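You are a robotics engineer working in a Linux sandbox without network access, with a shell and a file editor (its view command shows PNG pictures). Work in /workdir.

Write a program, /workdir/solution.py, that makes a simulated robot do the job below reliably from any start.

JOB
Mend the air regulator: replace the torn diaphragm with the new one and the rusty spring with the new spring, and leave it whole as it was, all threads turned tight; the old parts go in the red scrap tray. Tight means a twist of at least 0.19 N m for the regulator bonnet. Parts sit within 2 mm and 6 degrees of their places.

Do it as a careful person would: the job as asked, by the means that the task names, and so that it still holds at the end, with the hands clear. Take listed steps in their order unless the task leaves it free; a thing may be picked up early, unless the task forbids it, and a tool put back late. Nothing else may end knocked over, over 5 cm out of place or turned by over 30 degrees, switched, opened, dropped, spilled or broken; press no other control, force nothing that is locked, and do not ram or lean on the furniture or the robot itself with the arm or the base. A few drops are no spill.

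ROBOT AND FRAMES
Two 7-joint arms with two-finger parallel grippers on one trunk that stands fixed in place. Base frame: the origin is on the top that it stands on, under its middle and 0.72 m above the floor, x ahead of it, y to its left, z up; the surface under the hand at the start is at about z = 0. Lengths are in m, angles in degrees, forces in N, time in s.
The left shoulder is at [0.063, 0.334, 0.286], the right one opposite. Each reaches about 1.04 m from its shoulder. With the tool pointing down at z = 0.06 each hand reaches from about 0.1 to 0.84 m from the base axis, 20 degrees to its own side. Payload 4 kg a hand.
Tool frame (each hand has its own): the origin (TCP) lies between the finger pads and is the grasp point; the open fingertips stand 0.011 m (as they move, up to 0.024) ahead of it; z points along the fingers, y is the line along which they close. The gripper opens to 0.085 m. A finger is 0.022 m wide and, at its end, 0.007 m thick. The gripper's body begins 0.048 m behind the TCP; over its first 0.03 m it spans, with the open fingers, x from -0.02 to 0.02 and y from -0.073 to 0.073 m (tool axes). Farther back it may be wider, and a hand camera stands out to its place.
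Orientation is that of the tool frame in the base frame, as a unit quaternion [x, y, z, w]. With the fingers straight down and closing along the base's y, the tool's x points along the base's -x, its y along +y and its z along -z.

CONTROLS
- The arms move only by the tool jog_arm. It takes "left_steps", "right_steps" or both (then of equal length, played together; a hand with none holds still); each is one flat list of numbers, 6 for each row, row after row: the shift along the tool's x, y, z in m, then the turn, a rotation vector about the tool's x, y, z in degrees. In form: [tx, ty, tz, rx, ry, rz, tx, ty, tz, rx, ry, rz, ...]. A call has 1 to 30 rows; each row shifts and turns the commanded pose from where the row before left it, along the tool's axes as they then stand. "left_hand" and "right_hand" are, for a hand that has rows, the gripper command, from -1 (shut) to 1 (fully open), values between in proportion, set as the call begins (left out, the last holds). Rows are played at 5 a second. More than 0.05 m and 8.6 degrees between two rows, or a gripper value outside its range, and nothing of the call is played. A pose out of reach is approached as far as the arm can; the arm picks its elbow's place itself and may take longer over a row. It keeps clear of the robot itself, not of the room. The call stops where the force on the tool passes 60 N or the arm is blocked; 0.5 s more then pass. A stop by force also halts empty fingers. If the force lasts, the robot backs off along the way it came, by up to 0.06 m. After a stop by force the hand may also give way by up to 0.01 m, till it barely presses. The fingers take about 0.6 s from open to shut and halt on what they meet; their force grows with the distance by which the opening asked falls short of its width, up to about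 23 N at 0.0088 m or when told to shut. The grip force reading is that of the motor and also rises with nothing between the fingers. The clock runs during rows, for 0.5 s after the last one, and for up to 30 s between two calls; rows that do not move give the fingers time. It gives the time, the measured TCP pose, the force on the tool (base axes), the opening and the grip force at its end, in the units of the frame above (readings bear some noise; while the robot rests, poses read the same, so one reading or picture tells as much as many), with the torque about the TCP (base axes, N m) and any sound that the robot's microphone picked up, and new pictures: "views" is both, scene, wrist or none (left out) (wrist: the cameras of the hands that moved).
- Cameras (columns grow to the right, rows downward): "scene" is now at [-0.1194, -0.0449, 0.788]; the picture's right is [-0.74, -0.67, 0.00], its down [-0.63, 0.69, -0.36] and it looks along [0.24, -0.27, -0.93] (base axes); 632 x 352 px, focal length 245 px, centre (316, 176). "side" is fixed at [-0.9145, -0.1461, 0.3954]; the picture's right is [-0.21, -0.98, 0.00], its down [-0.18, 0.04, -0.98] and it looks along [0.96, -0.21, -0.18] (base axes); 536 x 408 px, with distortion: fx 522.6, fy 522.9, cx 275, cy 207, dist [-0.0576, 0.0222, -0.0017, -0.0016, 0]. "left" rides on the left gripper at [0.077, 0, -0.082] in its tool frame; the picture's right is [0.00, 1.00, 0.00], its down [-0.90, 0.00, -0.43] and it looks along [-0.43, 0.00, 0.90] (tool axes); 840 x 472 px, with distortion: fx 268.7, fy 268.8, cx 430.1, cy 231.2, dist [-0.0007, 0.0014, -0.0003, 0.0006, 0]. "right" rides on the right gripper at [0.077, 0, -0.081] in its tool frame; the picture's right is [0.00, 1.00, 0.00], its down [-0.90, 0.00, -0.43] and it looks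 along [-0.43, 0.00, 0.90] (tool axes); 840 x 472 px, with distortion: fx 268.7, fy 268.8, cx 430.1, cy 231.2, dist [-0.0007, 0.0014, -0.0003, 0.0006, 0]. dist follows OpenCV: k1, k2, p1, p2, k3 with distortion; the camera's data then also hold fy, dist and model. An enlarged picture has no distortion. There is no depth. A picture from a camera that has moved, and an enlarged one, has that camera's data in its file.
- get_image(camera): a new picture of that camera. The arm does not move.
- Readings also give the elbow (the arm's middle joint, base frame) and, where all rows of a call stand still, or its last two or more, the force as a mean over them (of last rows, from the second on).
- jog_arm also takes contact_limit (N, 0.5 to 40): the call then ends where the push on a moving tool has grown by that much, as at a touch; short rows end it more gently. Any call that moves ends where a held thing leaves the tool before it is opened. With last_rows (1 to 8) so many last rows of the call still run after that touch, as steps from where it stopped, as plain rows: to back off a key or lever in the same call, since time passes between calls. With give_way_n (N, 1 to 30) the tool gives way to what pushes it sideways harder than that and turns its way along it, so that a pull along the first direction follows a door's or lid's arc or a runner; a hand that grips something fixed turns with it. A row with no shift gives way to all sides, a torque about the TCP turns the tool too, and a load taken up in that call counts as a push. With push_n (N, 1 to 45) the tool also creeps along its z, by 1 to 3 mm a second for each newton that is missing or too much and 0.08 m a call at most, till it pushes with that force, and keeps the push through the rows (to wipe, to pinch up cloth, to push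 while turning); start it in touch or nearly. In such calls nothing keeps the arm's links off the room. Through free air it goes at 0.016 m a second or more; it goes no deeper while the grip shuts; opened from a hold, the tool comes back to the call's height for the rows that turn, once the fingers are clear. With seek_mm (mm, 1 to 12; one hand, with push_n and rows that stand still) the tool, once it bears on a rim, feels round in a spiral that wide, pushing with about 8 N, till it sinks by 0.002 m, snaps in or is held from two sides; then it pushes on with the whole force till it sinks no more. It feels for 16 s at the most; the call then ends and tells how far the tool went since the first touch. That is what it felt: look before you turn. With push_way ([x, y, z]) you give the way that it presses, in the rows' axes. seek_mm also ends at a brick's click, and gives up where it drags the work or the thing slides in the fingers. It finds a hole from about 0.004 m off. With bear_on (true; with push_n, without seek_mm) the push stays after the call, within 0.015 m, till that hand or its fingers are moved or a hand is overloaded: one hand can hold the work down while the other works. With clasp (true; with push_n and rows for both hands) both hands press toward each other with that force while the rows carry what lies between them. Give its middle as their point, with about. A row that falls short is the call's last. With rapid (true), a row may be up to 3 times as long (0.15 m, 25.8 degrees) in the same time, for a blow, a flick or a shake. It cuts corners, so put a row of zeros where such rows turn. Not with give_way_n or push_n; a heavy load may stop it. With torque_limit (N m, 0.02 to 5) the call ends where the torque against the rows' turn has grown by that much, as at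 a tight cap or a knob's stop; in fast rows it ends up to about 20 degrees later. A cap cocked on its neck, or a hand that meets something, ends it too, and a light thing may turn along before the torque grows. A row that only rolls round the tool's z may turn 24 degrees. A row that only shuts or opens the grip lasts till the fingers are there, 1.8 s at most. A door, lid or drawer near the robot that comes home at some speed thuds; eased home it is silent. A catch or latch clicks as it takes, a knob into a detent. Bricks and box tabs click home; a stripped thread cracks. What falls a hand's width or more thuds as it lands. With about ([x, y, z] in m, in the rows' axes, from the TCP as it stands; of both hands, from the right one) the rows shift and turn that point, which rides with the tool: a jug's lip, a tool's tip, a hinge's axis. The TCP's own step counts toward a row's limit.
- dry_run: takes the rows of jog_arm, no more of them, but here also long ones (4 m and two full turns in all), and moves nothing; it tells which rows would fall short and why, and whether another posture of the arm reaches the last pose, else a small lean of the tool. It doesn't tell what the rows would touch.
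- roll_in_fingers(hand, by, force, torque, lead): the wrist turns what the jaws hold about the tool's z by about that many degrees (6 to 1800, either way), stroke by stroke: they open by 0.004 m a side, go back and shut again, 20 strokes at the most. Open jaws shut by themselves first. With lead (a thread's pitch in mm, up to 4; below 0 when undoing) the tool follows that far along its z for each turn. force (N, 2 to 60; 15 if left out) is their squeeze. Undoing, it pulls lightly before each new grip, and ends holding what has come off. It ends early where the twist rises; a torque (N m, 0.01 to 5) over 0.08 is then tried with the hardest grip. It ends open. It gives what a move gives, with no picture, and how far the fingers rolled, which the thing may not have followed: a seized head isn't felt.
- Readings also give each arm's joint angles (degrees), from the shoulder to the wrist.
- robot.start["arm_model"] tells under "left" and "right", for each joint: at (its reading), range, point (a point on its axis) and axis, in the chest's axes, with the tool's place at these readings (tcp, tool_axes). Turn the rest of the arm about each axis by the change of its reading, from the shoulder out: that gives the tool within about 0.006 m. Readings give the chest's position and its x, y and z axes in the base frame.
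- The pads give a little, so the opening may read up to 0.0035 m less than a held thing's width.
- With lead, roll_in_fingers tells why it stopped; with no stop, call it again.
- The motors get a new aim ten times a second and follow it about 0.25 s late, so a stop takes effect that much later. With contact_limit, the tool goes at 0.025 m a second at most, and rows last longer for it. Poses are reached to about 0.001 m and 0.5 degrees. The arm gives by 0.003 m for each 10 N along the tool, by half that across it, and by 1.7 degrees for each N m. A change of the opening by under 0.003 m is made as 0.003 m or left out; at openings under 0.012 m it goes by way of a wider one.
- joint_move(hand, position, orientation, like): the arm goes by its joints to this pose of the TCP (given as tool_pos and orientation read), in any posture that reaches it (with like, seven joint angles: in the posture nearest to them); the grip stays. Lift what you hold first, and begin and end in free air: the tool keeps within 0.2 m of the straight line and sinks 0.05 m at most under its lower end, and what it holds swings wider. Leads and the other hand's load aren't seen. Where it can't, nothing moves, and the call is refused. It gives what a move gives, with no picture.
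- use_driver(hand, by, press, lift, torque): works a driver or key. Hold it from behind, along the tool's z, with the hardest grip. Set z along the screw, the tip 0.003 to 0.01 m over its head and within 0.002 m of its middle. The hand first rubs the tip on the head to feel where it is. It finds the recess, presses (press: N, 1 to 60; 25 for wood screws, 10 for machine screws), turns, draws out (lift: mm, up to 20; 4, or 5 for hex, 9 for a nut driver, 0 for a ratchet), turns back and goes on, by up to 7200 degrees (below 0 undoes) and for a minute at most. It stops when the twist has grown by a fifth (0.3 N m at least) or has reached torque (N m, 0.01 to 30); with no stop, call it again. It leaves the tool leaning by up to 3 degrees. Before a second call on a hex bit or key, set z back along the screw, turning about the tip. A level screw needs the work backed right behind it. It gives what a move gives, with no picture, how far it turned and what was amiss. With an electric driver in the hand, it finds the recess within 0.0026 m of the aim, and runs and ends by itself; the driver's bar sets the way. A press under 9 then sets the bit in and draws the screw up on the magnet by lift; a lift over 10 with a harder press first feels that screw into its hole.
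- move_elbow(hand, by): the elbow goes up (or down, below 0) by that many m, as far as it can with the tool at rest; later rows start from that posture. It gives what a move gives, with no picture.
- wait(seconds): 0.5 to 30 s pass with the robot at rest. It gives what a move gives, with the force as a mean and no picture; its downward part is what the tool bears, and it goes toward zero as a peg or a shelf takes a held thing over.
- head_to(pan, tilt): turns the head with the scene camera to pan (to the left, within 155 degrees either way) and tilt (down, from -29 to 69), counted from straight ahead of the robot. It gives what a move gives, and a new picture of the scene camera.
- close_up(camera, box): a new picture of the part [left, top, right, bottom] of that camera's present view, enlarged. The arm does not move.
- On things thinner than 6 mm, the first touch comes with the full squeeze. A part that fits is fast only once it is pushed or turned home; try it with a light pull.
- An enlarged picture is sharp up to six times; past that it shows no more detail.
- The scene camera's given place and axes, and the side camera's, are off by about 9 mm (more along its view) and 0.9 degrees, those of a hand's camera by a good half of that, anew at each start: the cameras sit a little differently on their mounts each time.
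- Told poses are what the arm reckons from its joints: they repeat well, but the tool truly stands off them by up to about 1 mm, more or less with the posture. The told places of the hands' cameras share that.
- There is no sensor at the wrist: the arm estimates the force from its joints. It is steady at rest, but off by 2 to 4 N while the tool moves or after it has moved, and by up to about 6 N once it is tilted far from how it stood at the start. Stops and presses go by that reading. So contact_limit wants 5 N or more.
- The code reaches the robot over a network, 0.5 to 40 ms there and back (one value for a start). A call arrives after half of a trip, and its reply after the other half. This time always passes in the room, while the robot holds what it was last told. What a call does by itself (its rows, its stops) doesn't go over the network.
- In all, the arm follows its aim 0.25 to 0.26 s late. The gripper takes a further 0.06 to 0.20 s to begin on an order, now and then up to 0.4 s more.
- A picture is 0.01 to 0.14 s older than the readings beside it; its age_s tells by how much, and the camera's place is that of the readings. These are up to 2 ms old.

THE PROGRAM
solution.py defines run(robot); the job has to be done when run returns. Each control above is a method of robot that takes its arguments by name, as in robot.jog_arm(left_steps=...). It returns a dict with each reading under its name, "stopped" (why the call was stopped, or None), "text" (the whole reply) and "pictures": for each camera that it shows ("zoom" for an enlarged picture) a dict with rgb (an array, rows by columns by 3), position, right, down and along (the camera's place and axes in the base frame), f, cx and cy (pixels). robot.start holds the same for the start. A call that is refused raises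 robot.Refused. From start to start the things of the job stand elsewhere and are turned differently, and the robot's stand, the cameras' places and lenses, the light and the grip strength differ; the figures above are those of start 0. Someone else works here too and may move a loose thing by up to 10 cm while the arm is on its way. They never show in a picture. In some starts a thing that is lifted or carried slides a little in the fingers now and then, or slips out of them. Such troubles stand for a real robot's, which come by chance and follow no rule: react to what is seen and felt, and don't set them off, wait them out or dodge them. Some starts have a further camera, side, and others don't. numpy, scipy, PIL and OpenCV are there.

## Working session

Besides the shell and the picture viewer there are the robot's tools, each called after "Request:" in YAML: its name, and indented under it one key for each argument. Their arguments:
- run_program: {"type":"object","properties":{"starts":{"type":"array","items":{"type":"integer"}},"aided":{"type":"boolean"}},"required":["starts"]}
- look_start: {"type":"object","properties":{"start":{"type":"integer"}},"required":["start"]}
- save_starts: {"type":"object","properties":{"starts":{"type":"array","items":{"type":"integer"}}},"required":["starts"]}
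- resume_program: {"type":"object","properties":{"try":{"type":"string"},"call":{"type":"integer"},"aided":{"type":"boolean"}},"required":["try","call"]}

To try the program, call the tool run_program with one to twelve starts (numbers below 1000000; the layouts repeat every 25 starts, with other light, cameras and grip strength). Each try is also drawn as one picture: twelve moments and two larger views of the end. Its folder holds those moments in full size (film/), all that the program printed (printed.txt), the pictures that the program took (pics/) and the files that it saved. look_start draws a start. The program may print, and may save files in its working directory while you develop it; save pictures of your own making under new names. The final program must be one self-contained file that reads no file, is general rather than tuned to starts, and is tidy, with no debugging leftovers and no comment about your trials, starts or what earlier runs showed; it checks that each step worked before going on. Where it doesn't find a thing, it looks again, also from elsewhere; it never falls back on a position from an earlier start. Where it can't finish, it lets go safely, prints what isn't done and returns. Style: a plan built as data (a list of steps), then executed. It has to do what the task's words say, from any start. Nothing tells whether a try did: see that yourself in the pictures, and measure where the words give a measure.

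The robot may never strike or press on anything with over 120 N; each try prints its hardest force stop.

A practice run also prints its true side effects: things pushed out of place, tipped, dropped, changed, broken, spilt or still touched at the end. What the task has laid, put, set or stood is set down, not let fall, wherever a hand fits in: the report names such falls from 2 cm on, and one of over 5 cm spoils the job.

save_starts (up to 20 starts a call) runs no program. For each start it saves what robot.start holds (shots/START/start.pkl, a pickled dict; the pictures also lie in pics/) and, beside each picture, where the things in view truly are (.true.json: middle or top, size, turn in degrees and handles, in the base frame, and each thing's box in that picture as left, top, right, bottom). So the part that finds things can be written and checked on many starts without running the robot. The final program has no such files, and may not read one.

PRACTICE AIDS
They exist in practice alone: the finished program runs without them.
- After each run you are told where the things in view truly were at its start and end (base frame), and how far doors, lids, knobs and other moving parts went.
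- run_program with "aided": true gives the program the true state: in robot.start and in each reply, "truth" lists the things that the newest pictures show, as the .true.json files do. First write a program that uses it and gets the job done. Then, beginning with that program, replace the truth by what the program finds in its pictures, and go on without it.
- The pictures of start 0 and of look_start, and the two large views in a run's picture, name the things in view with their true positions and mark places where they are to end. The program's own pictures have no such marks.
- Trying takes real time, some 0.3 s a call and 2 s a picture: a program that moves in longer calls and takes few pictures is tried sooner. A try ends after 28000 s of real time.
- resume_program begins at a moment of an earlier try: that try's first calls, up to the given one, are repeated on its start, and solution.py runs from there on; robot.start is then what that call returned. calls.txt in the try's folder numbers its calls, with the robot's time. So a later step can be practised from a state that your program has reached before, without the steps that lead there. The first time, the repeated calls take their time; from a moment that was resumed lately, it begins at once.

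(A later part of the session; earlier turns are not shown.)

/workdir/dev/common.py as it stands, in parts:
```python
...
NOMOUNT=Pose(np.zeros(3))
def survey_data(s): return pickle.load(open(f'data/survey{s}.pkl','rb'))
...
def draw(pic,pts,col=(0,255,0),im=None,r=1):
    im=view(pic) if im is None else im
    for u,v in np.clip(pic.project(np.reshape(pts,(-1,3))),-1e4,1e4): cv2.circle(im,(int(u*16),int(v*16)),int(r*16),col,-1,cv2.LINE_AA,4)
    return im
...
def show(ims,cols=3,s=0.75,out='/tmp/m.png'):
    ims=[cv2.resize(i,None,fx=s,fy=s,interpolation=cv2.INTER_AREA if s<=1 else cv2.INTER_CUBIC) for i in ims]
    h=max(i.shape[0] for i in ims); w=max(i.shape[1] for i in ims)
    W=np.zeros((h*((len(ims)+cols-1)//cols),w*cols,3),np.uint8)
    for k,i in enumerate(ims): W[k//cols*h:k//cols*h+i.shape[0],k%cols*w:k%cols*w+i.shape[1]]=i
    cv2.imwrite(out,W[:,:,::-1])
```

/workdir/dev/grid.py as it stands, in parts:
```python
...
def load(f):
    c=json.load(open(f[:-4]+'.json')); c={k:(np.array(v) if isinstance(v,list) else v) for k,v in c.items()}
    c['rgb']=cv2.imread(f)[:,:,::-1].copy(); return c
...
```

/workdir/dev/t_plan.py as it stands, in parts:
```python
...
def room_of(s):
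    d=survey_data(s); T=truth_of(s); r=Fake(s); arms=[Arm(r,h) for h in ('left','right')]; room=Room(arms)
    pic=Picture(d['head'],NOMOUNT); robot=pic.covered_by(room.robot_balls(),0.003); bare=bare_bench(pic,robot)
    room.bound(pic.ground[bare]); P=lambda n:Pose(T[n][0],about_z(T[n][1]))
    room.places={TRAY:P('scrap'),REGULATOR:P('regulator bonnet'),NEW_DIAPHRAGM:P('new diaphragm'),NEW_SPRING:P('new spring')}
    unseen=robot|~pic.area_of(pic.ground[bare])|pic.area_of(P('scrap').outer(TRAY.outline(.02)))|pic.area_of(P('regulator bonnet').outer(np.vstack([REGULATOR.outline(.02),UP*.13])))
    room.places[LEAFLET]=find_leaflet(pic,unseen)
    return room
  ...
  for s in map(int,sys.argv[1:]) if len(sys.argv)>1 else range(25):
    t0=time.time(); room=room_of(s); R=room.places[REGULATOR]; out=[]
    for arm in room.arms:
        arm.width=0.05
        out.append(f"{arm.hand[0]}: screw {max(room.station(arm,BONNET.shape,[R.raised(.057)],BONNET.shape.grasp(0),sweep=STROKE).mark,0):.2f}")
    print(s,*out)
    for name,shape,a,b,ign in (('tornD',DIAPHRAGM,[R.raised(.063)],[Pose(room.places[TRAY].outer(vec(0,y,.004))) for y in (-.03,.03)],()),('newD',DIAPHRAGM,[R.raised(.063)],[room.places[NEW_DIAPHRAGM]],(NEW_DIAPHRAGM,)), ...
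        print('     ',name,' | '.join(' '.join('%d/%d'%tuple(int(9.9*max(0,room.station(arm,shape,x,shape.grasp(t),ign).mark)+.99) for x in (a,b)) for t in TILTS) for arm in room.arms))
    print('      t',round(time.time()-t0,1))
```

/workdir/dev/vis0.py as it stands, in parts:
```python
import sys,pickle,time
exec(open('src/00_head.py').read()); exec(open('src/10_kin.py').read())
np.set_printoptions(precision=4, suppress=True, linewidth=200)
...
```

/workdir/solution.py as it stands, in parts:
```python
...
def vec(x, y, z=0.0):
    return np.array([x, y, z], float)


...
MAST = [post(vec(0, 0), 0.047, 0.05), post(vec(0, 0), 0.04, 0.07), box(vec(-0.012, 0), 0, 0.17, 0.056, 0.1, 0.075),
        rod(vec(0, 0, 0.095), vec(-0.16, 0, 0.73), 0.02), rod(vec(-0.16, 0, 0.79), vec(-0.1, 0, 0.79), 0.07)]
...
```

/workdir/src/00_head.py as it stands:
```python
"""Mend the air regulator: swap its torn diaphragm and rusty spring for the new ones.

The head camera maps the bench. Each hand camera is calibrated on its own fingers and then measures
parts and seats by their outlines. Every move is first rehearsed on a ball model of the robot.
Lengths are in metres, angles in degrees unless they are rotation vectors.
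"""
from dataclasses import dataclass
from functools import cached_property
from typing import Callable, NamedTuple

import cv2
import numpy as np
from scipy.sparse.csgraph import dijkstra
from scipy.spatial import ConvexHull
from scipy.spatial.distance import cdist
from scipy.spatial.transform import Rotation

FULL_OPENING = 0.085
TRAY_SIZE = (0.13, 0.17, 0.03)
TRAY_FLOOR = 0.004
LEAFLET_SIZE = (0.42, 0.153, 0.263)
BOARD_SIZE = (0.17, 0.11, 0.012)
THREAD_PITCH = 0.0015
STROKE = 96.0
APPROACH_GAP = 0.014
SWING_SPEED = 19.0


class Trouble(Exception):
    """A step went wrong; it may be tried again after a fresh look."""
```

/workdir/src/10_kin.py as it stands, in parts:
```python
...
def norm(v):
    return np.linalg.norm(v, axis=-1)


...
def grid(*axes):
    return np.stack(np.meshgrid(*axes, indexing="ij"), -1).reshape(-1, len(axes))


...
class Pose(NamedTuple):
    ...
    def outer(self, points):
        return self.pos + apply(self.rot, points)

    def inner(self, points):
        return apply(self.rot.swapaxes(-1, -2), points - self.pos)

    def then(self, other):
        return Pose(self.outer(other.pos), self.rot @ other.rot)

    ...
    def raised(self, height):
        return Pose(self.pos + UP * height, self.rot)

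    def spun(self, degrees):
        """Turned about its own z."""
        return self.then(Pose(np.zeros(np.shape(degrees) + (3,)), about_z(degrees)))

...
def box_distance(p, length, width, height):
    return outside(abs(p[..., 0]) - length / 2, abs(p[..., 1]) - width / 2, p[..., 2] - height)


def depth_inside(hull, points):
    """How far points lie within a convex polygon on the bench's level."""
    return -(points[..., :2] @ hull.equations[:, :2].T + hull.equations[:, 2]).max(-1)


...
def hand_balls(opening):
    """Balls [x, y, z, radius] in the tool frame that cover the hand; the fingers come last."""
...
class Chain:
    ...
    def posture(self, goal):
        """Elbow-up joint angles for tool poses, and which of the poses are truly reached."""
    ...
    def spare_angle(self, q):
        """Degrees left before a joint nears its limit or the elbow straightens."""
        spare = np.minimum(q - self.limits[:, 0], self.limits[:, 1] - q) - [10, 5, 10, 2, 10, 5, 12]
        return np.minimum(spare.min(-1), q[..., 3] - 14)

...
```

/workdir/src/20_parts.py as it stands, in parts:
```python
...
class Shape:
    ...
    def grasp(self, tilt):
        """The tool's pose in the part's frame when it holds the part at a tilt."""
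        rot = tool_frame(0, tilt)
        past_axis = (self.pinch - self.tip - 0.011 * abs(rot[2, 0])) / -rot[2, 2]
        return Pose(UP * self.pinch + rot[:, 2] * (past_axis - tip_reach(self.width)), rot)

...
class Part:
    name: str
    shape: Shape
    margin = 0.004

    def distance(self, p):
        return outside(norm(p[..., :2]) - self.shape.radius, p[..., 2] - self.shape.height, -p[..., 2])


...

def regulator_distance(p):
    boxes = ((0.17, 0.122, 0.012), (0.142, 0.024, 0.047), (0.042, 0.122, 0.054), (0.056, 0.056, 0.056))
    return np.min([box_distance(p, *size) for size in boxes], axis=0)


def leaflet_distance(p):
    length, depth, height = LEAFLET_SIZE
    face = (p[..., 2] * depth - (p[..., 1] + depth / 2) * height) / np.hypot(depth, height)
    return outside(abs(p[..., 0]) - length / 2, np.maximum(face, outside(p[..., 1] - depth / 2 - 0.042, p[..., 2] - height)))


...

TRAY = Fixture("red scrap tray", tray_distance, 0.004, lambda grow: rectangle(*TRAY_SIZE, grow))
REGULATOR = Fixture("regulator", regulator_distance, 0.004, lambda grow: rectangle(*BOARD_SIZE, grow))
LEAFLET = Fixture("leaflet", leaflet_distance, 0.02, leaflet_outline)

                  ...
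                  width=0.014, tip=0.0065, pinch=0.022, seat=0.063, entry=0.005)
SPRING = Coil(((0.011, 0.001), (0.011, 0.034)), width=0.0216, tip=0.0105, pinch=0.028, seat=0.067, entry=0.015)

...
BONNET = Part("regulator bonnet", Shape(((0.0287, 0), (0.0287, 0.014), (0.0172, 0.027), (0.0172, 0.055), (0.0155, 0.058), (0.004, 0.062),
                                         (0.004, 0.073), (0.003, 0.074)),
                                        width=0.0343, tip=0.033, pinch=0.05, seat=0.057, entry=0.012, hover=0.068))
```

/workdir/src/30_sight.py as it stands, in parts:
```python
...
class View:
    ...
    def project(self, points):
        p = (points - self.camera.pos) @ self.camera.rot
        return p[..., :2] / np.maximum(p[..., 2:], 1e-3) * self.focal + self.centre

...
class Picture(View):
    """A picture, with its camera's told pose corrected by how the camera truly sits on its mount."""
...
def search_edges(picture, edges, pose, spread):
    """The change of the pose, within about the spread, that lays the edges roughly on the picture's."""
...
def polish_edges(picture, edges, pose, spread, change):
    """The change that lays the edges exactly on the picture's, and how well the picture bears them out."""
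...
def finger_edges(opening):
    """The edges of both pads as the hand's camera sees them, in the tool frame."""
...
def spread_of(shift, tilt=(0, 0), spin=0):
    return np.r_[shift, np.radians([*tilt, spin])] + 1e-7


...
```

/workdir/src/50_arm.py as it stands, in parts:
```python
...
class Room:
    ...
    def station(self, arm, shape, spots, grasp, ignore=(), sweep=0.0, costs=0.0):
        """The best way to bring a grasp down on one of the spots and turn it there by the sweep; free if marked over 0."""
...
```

```bash
cd /workdir && cat > dev/t_diag.py <<'EOF'
exec(open('/workdir/dev/t_plan.py').read().split("if __name__")[0])
def breakdown(room,arm,q,in_tool,ignore):
    balls=arm.chain.balls(q,in_tool); link=np.r_[arm.chain.link,np.full(len(in_tool),7)]; ids=np.flatnonzero(link>1)
    c,r=balls[:,ids,:3],balls[0,ids,3]; other=[o for o in room.arms if o is not arm][0]; g={}
    for n,B in (('mast',MAST),('other',other.balls(other.home))): g[n]=(cdist(c.reshape(-1,3),B[:,:3])-B[:,3]).min(1).reshape(c.shape[:2])-r
    own=balls[:,None,link<3]; g['own']=np.where(link[ids,None]>link[link<3]+2,norm(c[:,:,None]-own[...,:3])-own[...,3],1).min(2)-r
    g['bench']=c[...,2]-r; g['wall']=depth_inside(room.walls,c)-r
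    for t,p in room.places.items():
        if t not in ignore: g[t.name[-7:]]=t.distance(p.inner(c))-r
    return g,ids-len(arm.chain.link)
def diag(room,arm,shape,spot,tilt,ignore=(),top=2,allyaw=False):
    yaws=np.arange(0,360,10.); sp=spot.spun(yaws); G=shape.grasp(tilt); res=[]
    qs=[arm.chain.posture(sp.then(G).raised(h)) for h in (0,shape.hover/2,shape.hover)]
    gs=[breakdown(room,arm,q,hand_balls(shape.width+.014),ignore) for q,_ in qs]
    for i,y in enumerate(yaws):
        ang=min(arm.chain.spare_angle(q[i]) if ok[i] else -99 for q,ok in qs)
        w=sorted(min((g[n][i].min()*(3 if ids[g[n][i].argmin()]>=18 else 1),n,ids[g[n][i].argmin()]) for g,ids in gs) for n in gs[0][0])[:2]
        res.append((w[0][0] if ang>0 else -1,f"{arm.hand[0]} t{tilt} y{y:.0f} ang{ang:.0f} "+' '.join(f"{n}#{b}:{v*1000:.0f}" for v,n,b in w)))
    return res
if __name__=='__main__':
    for s,arm in ((0,0),(17,0),(17,1)):
        room=room_of(s); print('screw',s)
        for v,t in diag(room,room.arms[arm],BONNET.shape,room.places[REGULATOR].raised(.057),0)[::(1 if s==0 else 2)]: print('  ',t)
    for s,p in ((2,NEW_SPRING),(6,NEW_SPRING),(9,NEW_SPRING),(23,NEW_DIAPHRAGM),(10,NEW_DIAPHRAGM),(14,NEW_SPRING),(17,NEW_SPRING),(17,NEW_DIAPHRAGM),(20,NEW_SPRING),(22,NEW_SPRING)):
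        room=room_of(s); print(s,p.name,room.places[p].pos)
        for v,t in sorted((x for a in room.arms for tilt in (-30,-15,0,15,30,40) for x in diag(room,a,p.shape,room.places[p],tilt,(p,))),reverse=True)[:4]: print('  ',t)
EOF
python dev/t_diag.py
```

```text
screw 0
   l t0 y0 ang47 other#9:-2 wall#-22:102
   l t0 y10 ang47 other#17:4 wall#-22:102
   l t0 y20 ang47 other#17:0 wall#-22:102
   l t0 y30 ang47 other#17:-1 wall#-22:102
   l t0 y40 ang47 other#17:1 wall#-22:102
   l t0 y50 ang47 other#17:6 wall#-22:102
   l t0 y60 ang47 other#17:13 wall#-22:102
   l t0 y70 ang47 other#5:20 wall#-22:102
   l t0 y80 ang42 other#5:14 wall#-22:102
   l t0 y90 ang32 other#5:8 wall#-22:102
   l t0 y100 ang22 other#5:4 wall#-22:102
   l t0 y110 ang12 other#5:1 wall#-22:102
   l t0 y120 ang2 other#5:1 wall#-22:102
   l t0 y130 ang-8 other#5:2 wall#-22:102
   l t0 y140 ang-16 other#5:5 wall#-22:102
   l t0 y150 ang-6 other#5:10 wall#-22:102
   l t0 y160 ang4 other#5:16 wall#-22:102
   l t0 y170 ang14 other#13:17 wall#-22:102
   l t0 y180 ang24 other#13:10 wall#-22:102
   l t0 y190 ang34 other#13:4 wall#-22:102
   l t0 y200 ang44 other#13:0 wall#-22:102
   l t0 y210 ang47 other#13:-1 wall#-22:102
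   l t0 y220 ang47 other#13:1 wall#-22:102
   l t0 y230 ang47 other#7:3 wall#3:98
   l t0 y240 ang47 other#7:-6 wall#3:90
   l t0 y250 ang47 other#7:-15 wall#3:83
   l t0 y260 ang47 other#7:-20 wall#3:79
   l t0 y270 ang47 other#7:-22 wall#3:78
   l t0 y280 ang47 other#3:-30 wall#3:79
   l t0 y290 ang47 other#3:-40 wall#3:82
   l t0 y300 ang47 other#3:-43 wall#3:88
   l t0 y310 ang47 other#3:-37 wall#3:97
   l t0 y320 ang47 other#3:-25 wall#-22:102
   l t0 y330 ang47 other#9:-22 wall#-22:102
   l t0 y340 ang47 other#9:-18 wall#-22:102
   l t0 y350 ang47 other#9:-12 wall#-22:102
screw 17
   l t0 y0 ang45 leaflet#-22:22 other#9:47
   l t0 y20 ang45 leaflet#-22:22 other#9:56
   l t0 y40 ang45 leaflet#-22:22 mast#10:54
   l t0 y60 ang45 leaflet#-22:22 mast#13:52
   l t0 y80 ang34 leaflet#-22:22 mast#13:56
   l t0 y100 ang14 leaflet#-22:22 mast#7:58
   l t0 y120 ang-6 leaflet#-22:22 mast#7:46
   l t0 y140 ang-8 leaflet#-22:22 mast#3:25
   l t0 y160 ang12 mast#3:20 leaflet#-22:22
   l t0 y180 ang32 leaflet#-22:22 mast#3:35
   l t0 y200 ang45 leaflet#-22:22 mast#9:47
   l t0 y220 ang45 leaflet#-22:22 mast#14:54
   l t0 y240 ang45 leaflet#-22:22 mast#17:52
   l t0 y260 ang45 leaflet#-22:22 mast#17:56
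   l t0 y280 ang45 leaflet#-22:22 other#7:51
   l t0 y300 ang45 leaflet#-22:22 other#3:41
   l t0 y320 ang45 leaflet#-22:22 other#3:27
   l t0 y340 ang45 leaflet#-22:22 other#3:31
screw 17
   r t0 y0 ang-3 wall#-13:0 own#3:54
   r t0 y20 ang-3 wall#-13:0 mast#10:58
   r t0 y40 ang-3 wall#-13:0 mast#10:54
   r t0 y60 ang-3 wall#-13:0 mast#13:52
   r t0 y80 ang-3 wall#-13:0 mast#13:56
   r t0 y100 ang-3 wall#-13:0 mast#7:58
   r t0 y120 ang-3 wall#-13:0 mast#7:46
   r t0 y140 ang-3 wall#-13:0 mast#3:25
   r t0 y160 ang-3 wall#-13:0 mast#3:20
   r t0 y180 ang-3 wall#-13:0 mast#3:35
   r t0 y200 ang-3 wall#-13:0 mast#9:47
   r t0 y220 ang-3 wall#-13:0 mast#14:54
   r t0 y240 ang-3 wall#-13:0 mast#17:52
   r t0 y260 ang-3 wall#-13:0 mast#17:56
   r t0 y280 ang-3 wall#-13:0 own#7:60
   r t0 y300 ang-3 wall#-13:0 own#3:47
   r t0 y320 ang-12 wall#-13:0 own#3:37
   r t0 y340 ang-3 wall#-13:0 own#3:39
2 new spring [ 0.129 -0.13   0.   ]
   l t-30 y240 ang17 gulator#27:17 leaflet#-5:18
   l t-15 y230 ang30 gulator#27:16 leaflet#5:32
   l t15 y50 ang30 leaflet#3:14 gulator#18:16
   r t15 y50 ang7 leaflet#3:14 gulator#18:16
6 new spring [ 0.133 -0.155  0.   ]
   l t30 y250 ang14 gulator#21:-1 leaflet#3:7
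   r t30 y250 ang18 gulator#21:-1 leaflet#3:7
   l t-30 y70 ang19 gulator#24:-1 bench#21:36
   r t15 y250 ang4 gulator#24:-2 bench#24:34
9 new spring [ 0.047 -0.088  0.   ]
   l t15 y80 ang48 gulator#27:10 bench#24:34
   l t0 y80 ang31 gulator#27:2 mast#5:11
   l t15 y90 ang48 gulator#27:2 bench#24:34
   l t30 y130 ang42 gulator#27:0 mast#10:23
23 new diaphragm [ 0.092 -0.102  0.   ]
   l t0 y30 ang34 gulator#24:11 bench#18:17
   l t0 y210 ang22 gulator#21:11 bench#18:17
   l t-15 y220 ang2 gulator#18:11 bench#18:21
   l t15 y40 ang49 gulator#27:11 bench#24:21
10 new diaphragm [ 0.055 -0.096  0.   ]
   l t-15 y250 ang14 bench#18:21 mast#3:22
   l t15 y50 ang48 bench#24:21 gulator#24:27
   l t15 y70 ang45 bench#24:21 gulator#14:25
   l t15 y60 ang47 bench#24:21 gulator#24:38
14 new spring [ 0.036 -0.113  0.   ]
   l t15 y90 ang49 bench#24:34 gulator#24:40
   l t0 y90 ang36 bench#24:30 gulator#24:33
   l t-15 y270 ang12 mast#3:29 bench#21:34
   l t15 y80 ang51 gulator#24:29 bench#24:34
17 new spring [ 0.003 -0.259  0.   ]
   r t40 y30 ang8 mast#-14:18 wall#13:22
   l t-30 y160 ang34 other#24:12 leaflet#-22:16
   l t15 y0 ang3 other#5:10 leaflet#-22:15
   l t15 y10 ang18 other#5:9 leaflet#-22:16
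17 new diaphragm [ 0.163 -0.209  0.   ]
   r t40 y120 ang18 bench#24:24 gulator#10:25
   r t40 y30 ang12 bench#24:24 ap tray#3:32
   r t30 y120 ang10 bench#24:23 gulator#10:29
   r t30 y130 ang8 bench#24:23 gulator#11:24
20 new spring [0.117 0.031 0.   ]
   r t30 y170 ang37 mast#10:20 ap tray#10:23
   l t-15 y330 ang2 ap tray#14:20 gulator#24:20
   l t15 y150 ang2 ap tray#10:20 gulator#21:20
   r t-15 y330 ang1 ap tray#14:20 gulator#24:20
22 new spring [ 0.031 -0.11   0.   ]
   l t15 y250 ang50 gulator#24:31 bench#27:34
   l t-15 y0 ang5 mast#10:28 gulator#27:30
   l t15 y180 ang51 mast#14:28 gulator#18:30
   l t15 y190 ang50 gulator#18:27 bench#24:34
```

```bash
cd /workdir && python - <<'EOF'
s=open('src/20_parts.py').read()
a=s.index('def regulator_distance'); b=s.index('def leaflet_distance')
s=s[:a]+'''def regulator_distance(p):
    """The board, the block, its fittings, and the gauge, which lies towards y."""
    boxes = ((0, BOARD_SIZE), (-0.006, (0.056, 0.056, 0.056)), (-0.006, (0.142, 0.024, 0.047)), (0.03, (0.042, 0.05, 0.054)))
    return np.min([box_distance(p - vec(0, y), *size) for y, size in boxes], axis=0)


'''+s[b:]
s=s.replace('margin = 0.004','margin = 0.002').replace('tray_distance, 0.004','tray_distance, 0.002').replace('regulator_distance, 0.004','regulator_distance, 0.002').replace('leaflet_distance, 0.02,','leaflet_distance, 0.015,')
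s=s.replace('width=0.0216, tip=0.0105, pinch=0.028','width=0.0216, tip=0.014, pinch=0.03')
open('src/20_parts.py','w').write(s)
s=open('src/00_head.py').read().replace('APPROACH_GAP = 0.014','APPROACH_GAP = 0.01'); open('src/00_head.py','w').write(s)
s=open('dev/t_plan.py').read()
s=s.replace("    room.places[LEAFLET]=","""    room.axis=Pose(room.places[REGULATOR].pos)
    room.places[REGULATOR]=room.places[REGULATOR].spun(180).then(Pose(vec(0,0.006)))
    room.pic=pic
    room.places[LEAFLET]=""")
s=s.replace("R=room.places[REGULATOR]; out","R=room.axis; out")
s=s.replace('''out.append(f"{arm.hand[0]}: screw {max(room.station(arm,BONNET.shape,[R.raised(.057)],BONNET.shape.grasp(0),sweep=STROKE).mark,0):.2f}")''','''out.append(f"{arm.hand[0]}: screw "+' '.join(f"{max(room.station(arm,BONNET.shape,[R.raised(.057)],BONNET.shape.grasp(t),sweep=STROKE).mark,0):.2f}" for t in (-30,-20,-10,0,10,20,30)))''')
a=s.index("        print('     ',name"); b=s.index("    print('      t'")
s=s[:a]+'''        o=sorted(((min(room.station(arm,shape,x,shape.grasp(t),ign).mark for x in (a,b))*np.exp(-abs(t)/60),arm.hand[0],t) for arm in room.arms for t in TILTS),reverse=True)
        print('     ',name,*(f"{h}{t}:{m:.2f}" for m,h,t in o[:3]),end='')
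'''+s[b:]
open('dev/t_plan.py','w').write(s)
EOF
python dev/t_plan.py; cat > /tmp/a.py <<'EOF'
exec(open('/workdir/dev/t_plan.py').read().split("if __name__")[0])
ims=[]
for s in (0,3,7,9):
    room=room_of(s); d=survey_data(s); g=grid(np.arange(-.1,.1,.002),np.arange(-.1,.1,.002),[0.05]); P=room.places[REGULATOR]
    pts=P.outer(g[abs(regulator_distance(g))<0.001]); pics=[Picture(t,NOMOUNT) for t in d['tiles']]
    pic=min(pics,key=lambda p:norm(p.project(P.pos)-p.size/2)); ims.append(draw(pic,pts,(255,0,255)))
show(ims,2,1)
EOF
python /tmp/a.py
```

```text
0 l: screw 0.45 0.09 0.00 0.00 0.04 0.45 0.38 r: screw 0.00 0.00 0.00 0.00 0.00 0.00 0.26
      tornD l-30:0.39 l30:0.32 r40:0.30      newD l-30:0.58 l30:0.48 l15:0.46      newS l15:0.73 l-30:0.58 l30:0.52      t 1.1
1 l: screw 0.15 0.26 0.62 0.73 0.89 0.89 0.70 r: screw 0.00 0.00 0.11 0.25 0.25 0.21 0.14
      tornD r15:0.68 l30:0.35 l40:0.34      newD l0:0.89 l-15:0.73 r15:0.68      newS l0:0.89 l-15:0.74 l15:0.69      t 1.6
2 l: screw 0.46 0.09 0.00 0.00 0.18 0.52 0.39 r: screw 0.00 0.00 0.00 0.00 0.00 0.00 0.25
      tornD l-30:0.47 l30:0.46 r40:0.34      newD l15:0.64 l-30:0.59 l30:0.55      newS l15:0.71 l-30:0.30 l30:0.19      t 1.1
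3 l: screw 0.00 0.00 0.00 0.00 0.00 0.14 0.00 r: screw 0.95 0.93 0.79 0.77 0.78 0.78 0.80
      tornD r15:0.67 r-15:0.62 l30:0.47      newD r15:0.64 r-15:0.37 r30:0.34      newS r0:0.96 r-15:0.76 r15:0.74      t 1.3
4 l: screw 0.15 0.26 0.62 0.73 0.89 0.90 0.61 r: screw 0.00 0.00 0.11 0.24 0.25 0.21 0.14
      tornD r15:0.63 l30:0.36 l40:0.29      newD l-15:0.73 l15:0.69 r15:0.67      newS l0:0.89 l-15:0.73 l15:0.69      t 1.5
5 l: screw 0.00 0.10 0.00 0.00 0.00 0.16 0.00 r: screw 0.00 0.00 0.00 0.00 0.00 0.00 0.25
      tornD l30:0.43 l-30:0.40 r40:0.31      newD l40:0.41 r40:0.37 l15:0.33      newS l0:0.59 l-30:0.58 l15:0.57      t 1.1
6 l: screw 0.46 0.09 0.00 0.00 0.00 0.52 0.39 r: screw 0.00 0.00 0.00 0.00 0.00 0.00 0.26
      tornD l-30:0.50 l30:0.42 l40:0.30      newD l30:0.49 l15:0.47 l40:0.42      newS l-30:0.56 l15:0.46 l0:0.21      t 1.1
7 l: screw 0.00 0.00 0.00 0.00 0.01 0.33 0.00 r: screw 0.96 0.94 0.94 0.94 0.79 0.94 0.95
      tornD r-30:0.49 l30:0.46 r30:0.41      newD r-15:0.75 r15:0.67 r-30:0.58      newS r0:0.97 r-15:0.76 r15:0.75      t 1.3
8 l: screw 0.15 0.26 0.62 0.73 0.89 0.90 0.65 r: screw 0.00 0.00 0.11 0.24 0.25 0.21 0.14
      tornD r15:0.68 l30:0.40 l40:0.30      newD l0:0.89 l-15:0.74 l15:0.69      newS l-15:0.70 r15:0.68 l0:0.68      t 1.6
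9 l: screw 0.97 0.97 0.21 0.58 0.40 0.82 0.83 r: screw 0.00 0.00 0.00 0.00 0.00 0.08 0.13
      tornD r30:0.40 l30:0.38 l15:0.28      newD l0:0.95 l-15:0.75 l15:0.74      newS l15:0.39 l-30:0.19 l30:0.16      t 1.3
10 l: screw 0.46 0.10 0.00 0.00 0.00 0.38 0.39 r: screw 0.00 0.00 0.00 0.00 0.00 0.00 0.25
      tornD l-30:0.44 l30:0.37 r40:0.33      newD l15:0.68 l0:0.46 r40:0.17      newS l15:0.74 l-30:0.58 l30:0.56      t 1.1
11 l: screw 0.96 0.96 0.76 0.84 0.84 0.84 0.83 r: screw 0.00 0.00 0.00 0.00 0.00 0.22 0.57
      tornD l15:0.53 l30:0.48 r30:0.44      newD l0:0.85 l-15:0.73 l15:0.68      newS l0:0.95 l-15:0.75 l15:0.65      t 1.3
12 l: screw 0.96 0.96 0.96 0.95 0.90 0.84 0.66 r: screw 0.00 0.00 0.00 0.00 0.00 0.00 0.00
      tornD r30:0.50 r15:0.33 r40:0.28      newD r15:0.33 r30:0.33 l30:0.31      newS l0:0.95 l-15:0.74 l15:0.71      t 1.3
13 l: screw 0.46 0.10 0.00 0.00 0.08 0.52 0.39 r: screw 0.00 0.00 0.00 0.00 0.00 0.00 0.26
      tornD l15:0.60 l-30:0.46 l30:0.35      newD l15:0.64 l-30:0.56 l30:0.44      newS l15:0.73 l-30:0.48 l30:0.43      t 1.1
14 l: screw 0.46 0.10 0.00 0.00 0.11 0.53 0.39 r: screw 0.00 0.00 0.00 0.00 0.00 0.00 0.26
      tornD l-30:0.45 l30:0.34 r40:0.33      newD l15:0.50 l30:0.50 l40:0.42      newS l15:0.68 l0:0.58 l-30:0.12      t 1.1
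15 l: screw 0.45 0.09 0.00 0.00 0.03 0.45 0.39 r: screw 0.00 0.00 0.00 0.00 0.00 0.00 0.26
      tornD l15:0.52 l-30:0.46 l30:0.38      newD l15:0.51 l30:0.49 l-30:0.44      newS l15:0.74 l-30:0.59 l30:0.51      t 1.1
16 l: screw 0.00 0.00 0.00 0.00 0.01 0.33 0.00 r: screw 0.95 0.95 0.94 0.94 0.79 0.94 0.94
      tornD l30:0.44 r-30:0.43 l40:0.34      newD r0:0.97 r-15:0.75 r15:0.75      newS r-15:0.76 r0:0.70 r15:0.66      t 1.3
17 l: screw 0.00 0.12 0.31 0.34 0.36 0.06 0.00 r: screw 0.00 0.00 0.00 0.00 0.00 0.00 0.00
      tornD r30:0.42 r40:0.31 r15:0.21      newD r40:0.44 r30:0.35 l30:0.07      newS r40:0.21 l15:0.02 r30:-0.01      t 1.1
18 l: screw 0.96 0.96 0.30 0.56 0.44 0.81 0.82 r: screw 0.00 0.00 0.00 0.00 0.00 0.08 0.13
      tornD r30:0.40 l30:0.38 r40:0.30      newD l0:0.93 l-15:0.73 l15:0.72      newS l15:0.54 l30:0.51 l-15:0.49      t 1.2
19 l: screw 0.15 0.26 0.62 0.73 0.89 0.89 0.57 r: screw 0.00 0.00 0.11 0.24 0.25 0.21 0.14
      tornD r15:0.68 l30:0.37 l40:0.29      newD l0:0.89 r15:0.68 l15:0.67      newS l0:0.89 l-15:0.74 l15:0.69      t 1.5
20 l: screw 0.15 0.26 0.62 0.73 0.89 0.90 0.56 r: screw 0.00 0.00 0.11 0.24 0.25 0.21 0.14
      tornD r15:0.69 l30:0.40 l40:0.29      newD l0:0.89 l-15:0.74 l15:0.69      newS r15:0.56 l-15:0.46 l15:0.41      t 1.5
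21 l: screw 0.00 0.68 0.95 0.94 0.73 0.00 0.00 r: screw 0.00 0.00 0.00 0.00 0.00 0.00 0.00
      tornD r30:0.49 l30:0.36 r40:0.33      newD l0:0.82 l-15:0.73 l15:0.68      newS l0:0.94 l-15:0.74 l15:0.71      t 1.3
22 l: screw 0.24 0.42 0.54 0.66 0.86 0.86 0.87 r: screw 0.10 0.30 0.55 0.68 0.48 0.43 0.35
      tornD r0:0.77 r-15:0.66 r15:0.65      newD l0:0.94 r0:0.77 l-15:0.74      newS l0:0.88 l-15:0.73 l15:0.67      t 1.6
23 l: screw 0.46 0.10 0.00 0.00 0.00 0.40 0.39 r: screw 0.00 0.00 0.00 0.00 0.00 0.00 0.26
      tornD l-30:0.45 l30:0.33 r40:0.32      newD l15:0.70 l0:0.58 l-30:0.41      newS l15:0.73 l30:0.56 l0:0.50      t 1.1
24 l: screw 0.45 0.09 0.00 0.00 0.02 0.43 0.38 r: screw 0.00 0.00 0.00 0.00 0.00 0.00 0.26
      tornD l30:0.51 l-30:0.50 l40:0.35      newD l30:0.47 l40:0.40 r30:0.28      newS l15:0.73 l-30:0.58 l30:0.56      t 1.1
```

View /tmp/m.png

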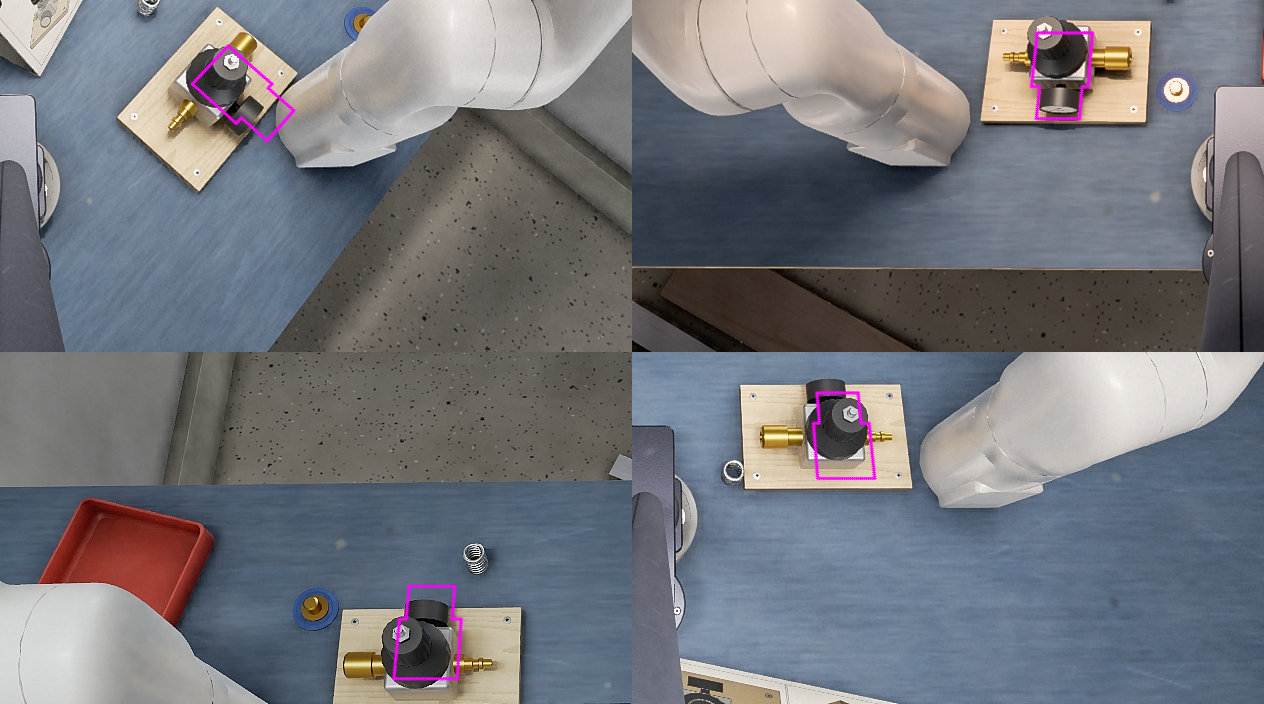

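```bash
cd /workdir && grep -h -i "torque\|crack\|roll_in" runs/00[6-9]*/printed.txt runs/01[0-4]*/printed.txt | cut -c1-260 | head -12; cat > /tmp/a.py <<'EOF'
exec(open('/workdir/dev/common.py').read())
GX=pickle.load(open('data/GX.pkl','rb')); out=[]
for s in range(25):
    d=survey_data(s)
    for f in d['fingers'][2:4]:
        pic=Picture(f['pic'],NOMOUNT); tool=Pose(f['pos'],f['rot']); e=finger_edges(f['width']); sp=spread_of([.005,.005,.007],(.35,.35),.35)
        ch,su=polish_edges(pic,e,tool,sp,search_edges(pic,e,tool,sp)); out.append(np.r_[s,su,ch[:3]*1000,np.degrees(ch[3:])])
out=np.array(out); X=np.array(GX[1]); print(X.shape); print(np.sort(out[:,1]).round(2)); print(abs(out[:,2:5]-X[:,:3]*1000).max(1).round(1))
EOF
python /tmp/a.py
```

```text
[roll_in_fingers ] t=130.6 right p=[0.1197 0.1848 0.119 ] z=[-0.0002 -0.0072 -1.    ] yaw=-70.5 F=[1.4, 1.1, 0.9] T=[-0.04, 0.22, 0.08] w=0.0524 g=0.1 q=[51.1, 57.3, -65.6, 85.2, 53.2, 72.8, 166.4] stop=None
(50, 6)
[0.58 0.58 0.58 0.58 0.58 0.58 0.59 0.6  0.6  0.61 0.61 0.61 0.62 0.62 0.62 0.62 0.63 0.63 0.63 0.63 0.64 0.64 0.64 0.64 0.64 0.65 0.65 0.66 0.66 0.66 0.66 0.66 0.66 0.67 0.67 0.67 0.67 0.67 0.67
 0.68 0.68 0.68 0.68 0.68 0.68 0.69 0.69 0.7  0.71 0.71]
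[0.1 0.2 0.2 0.3 0.1 0.2 0.2 0.1 0.1 0.2 0.1 0.2 0.1 0.3 0.2 0.2 0.  0.  0.2 0.1 0.1 0.3 0.  0.1 0.  0.2 0.1 0.1 0.1 0.2 0.1 0.1 0.1 0.3 0.2 0.1 0.2 0.1 0.2 0.1 0.1 0.2 0.1 0.1 0.2 0.2 0.  0.2 0.2
 0.1]
```

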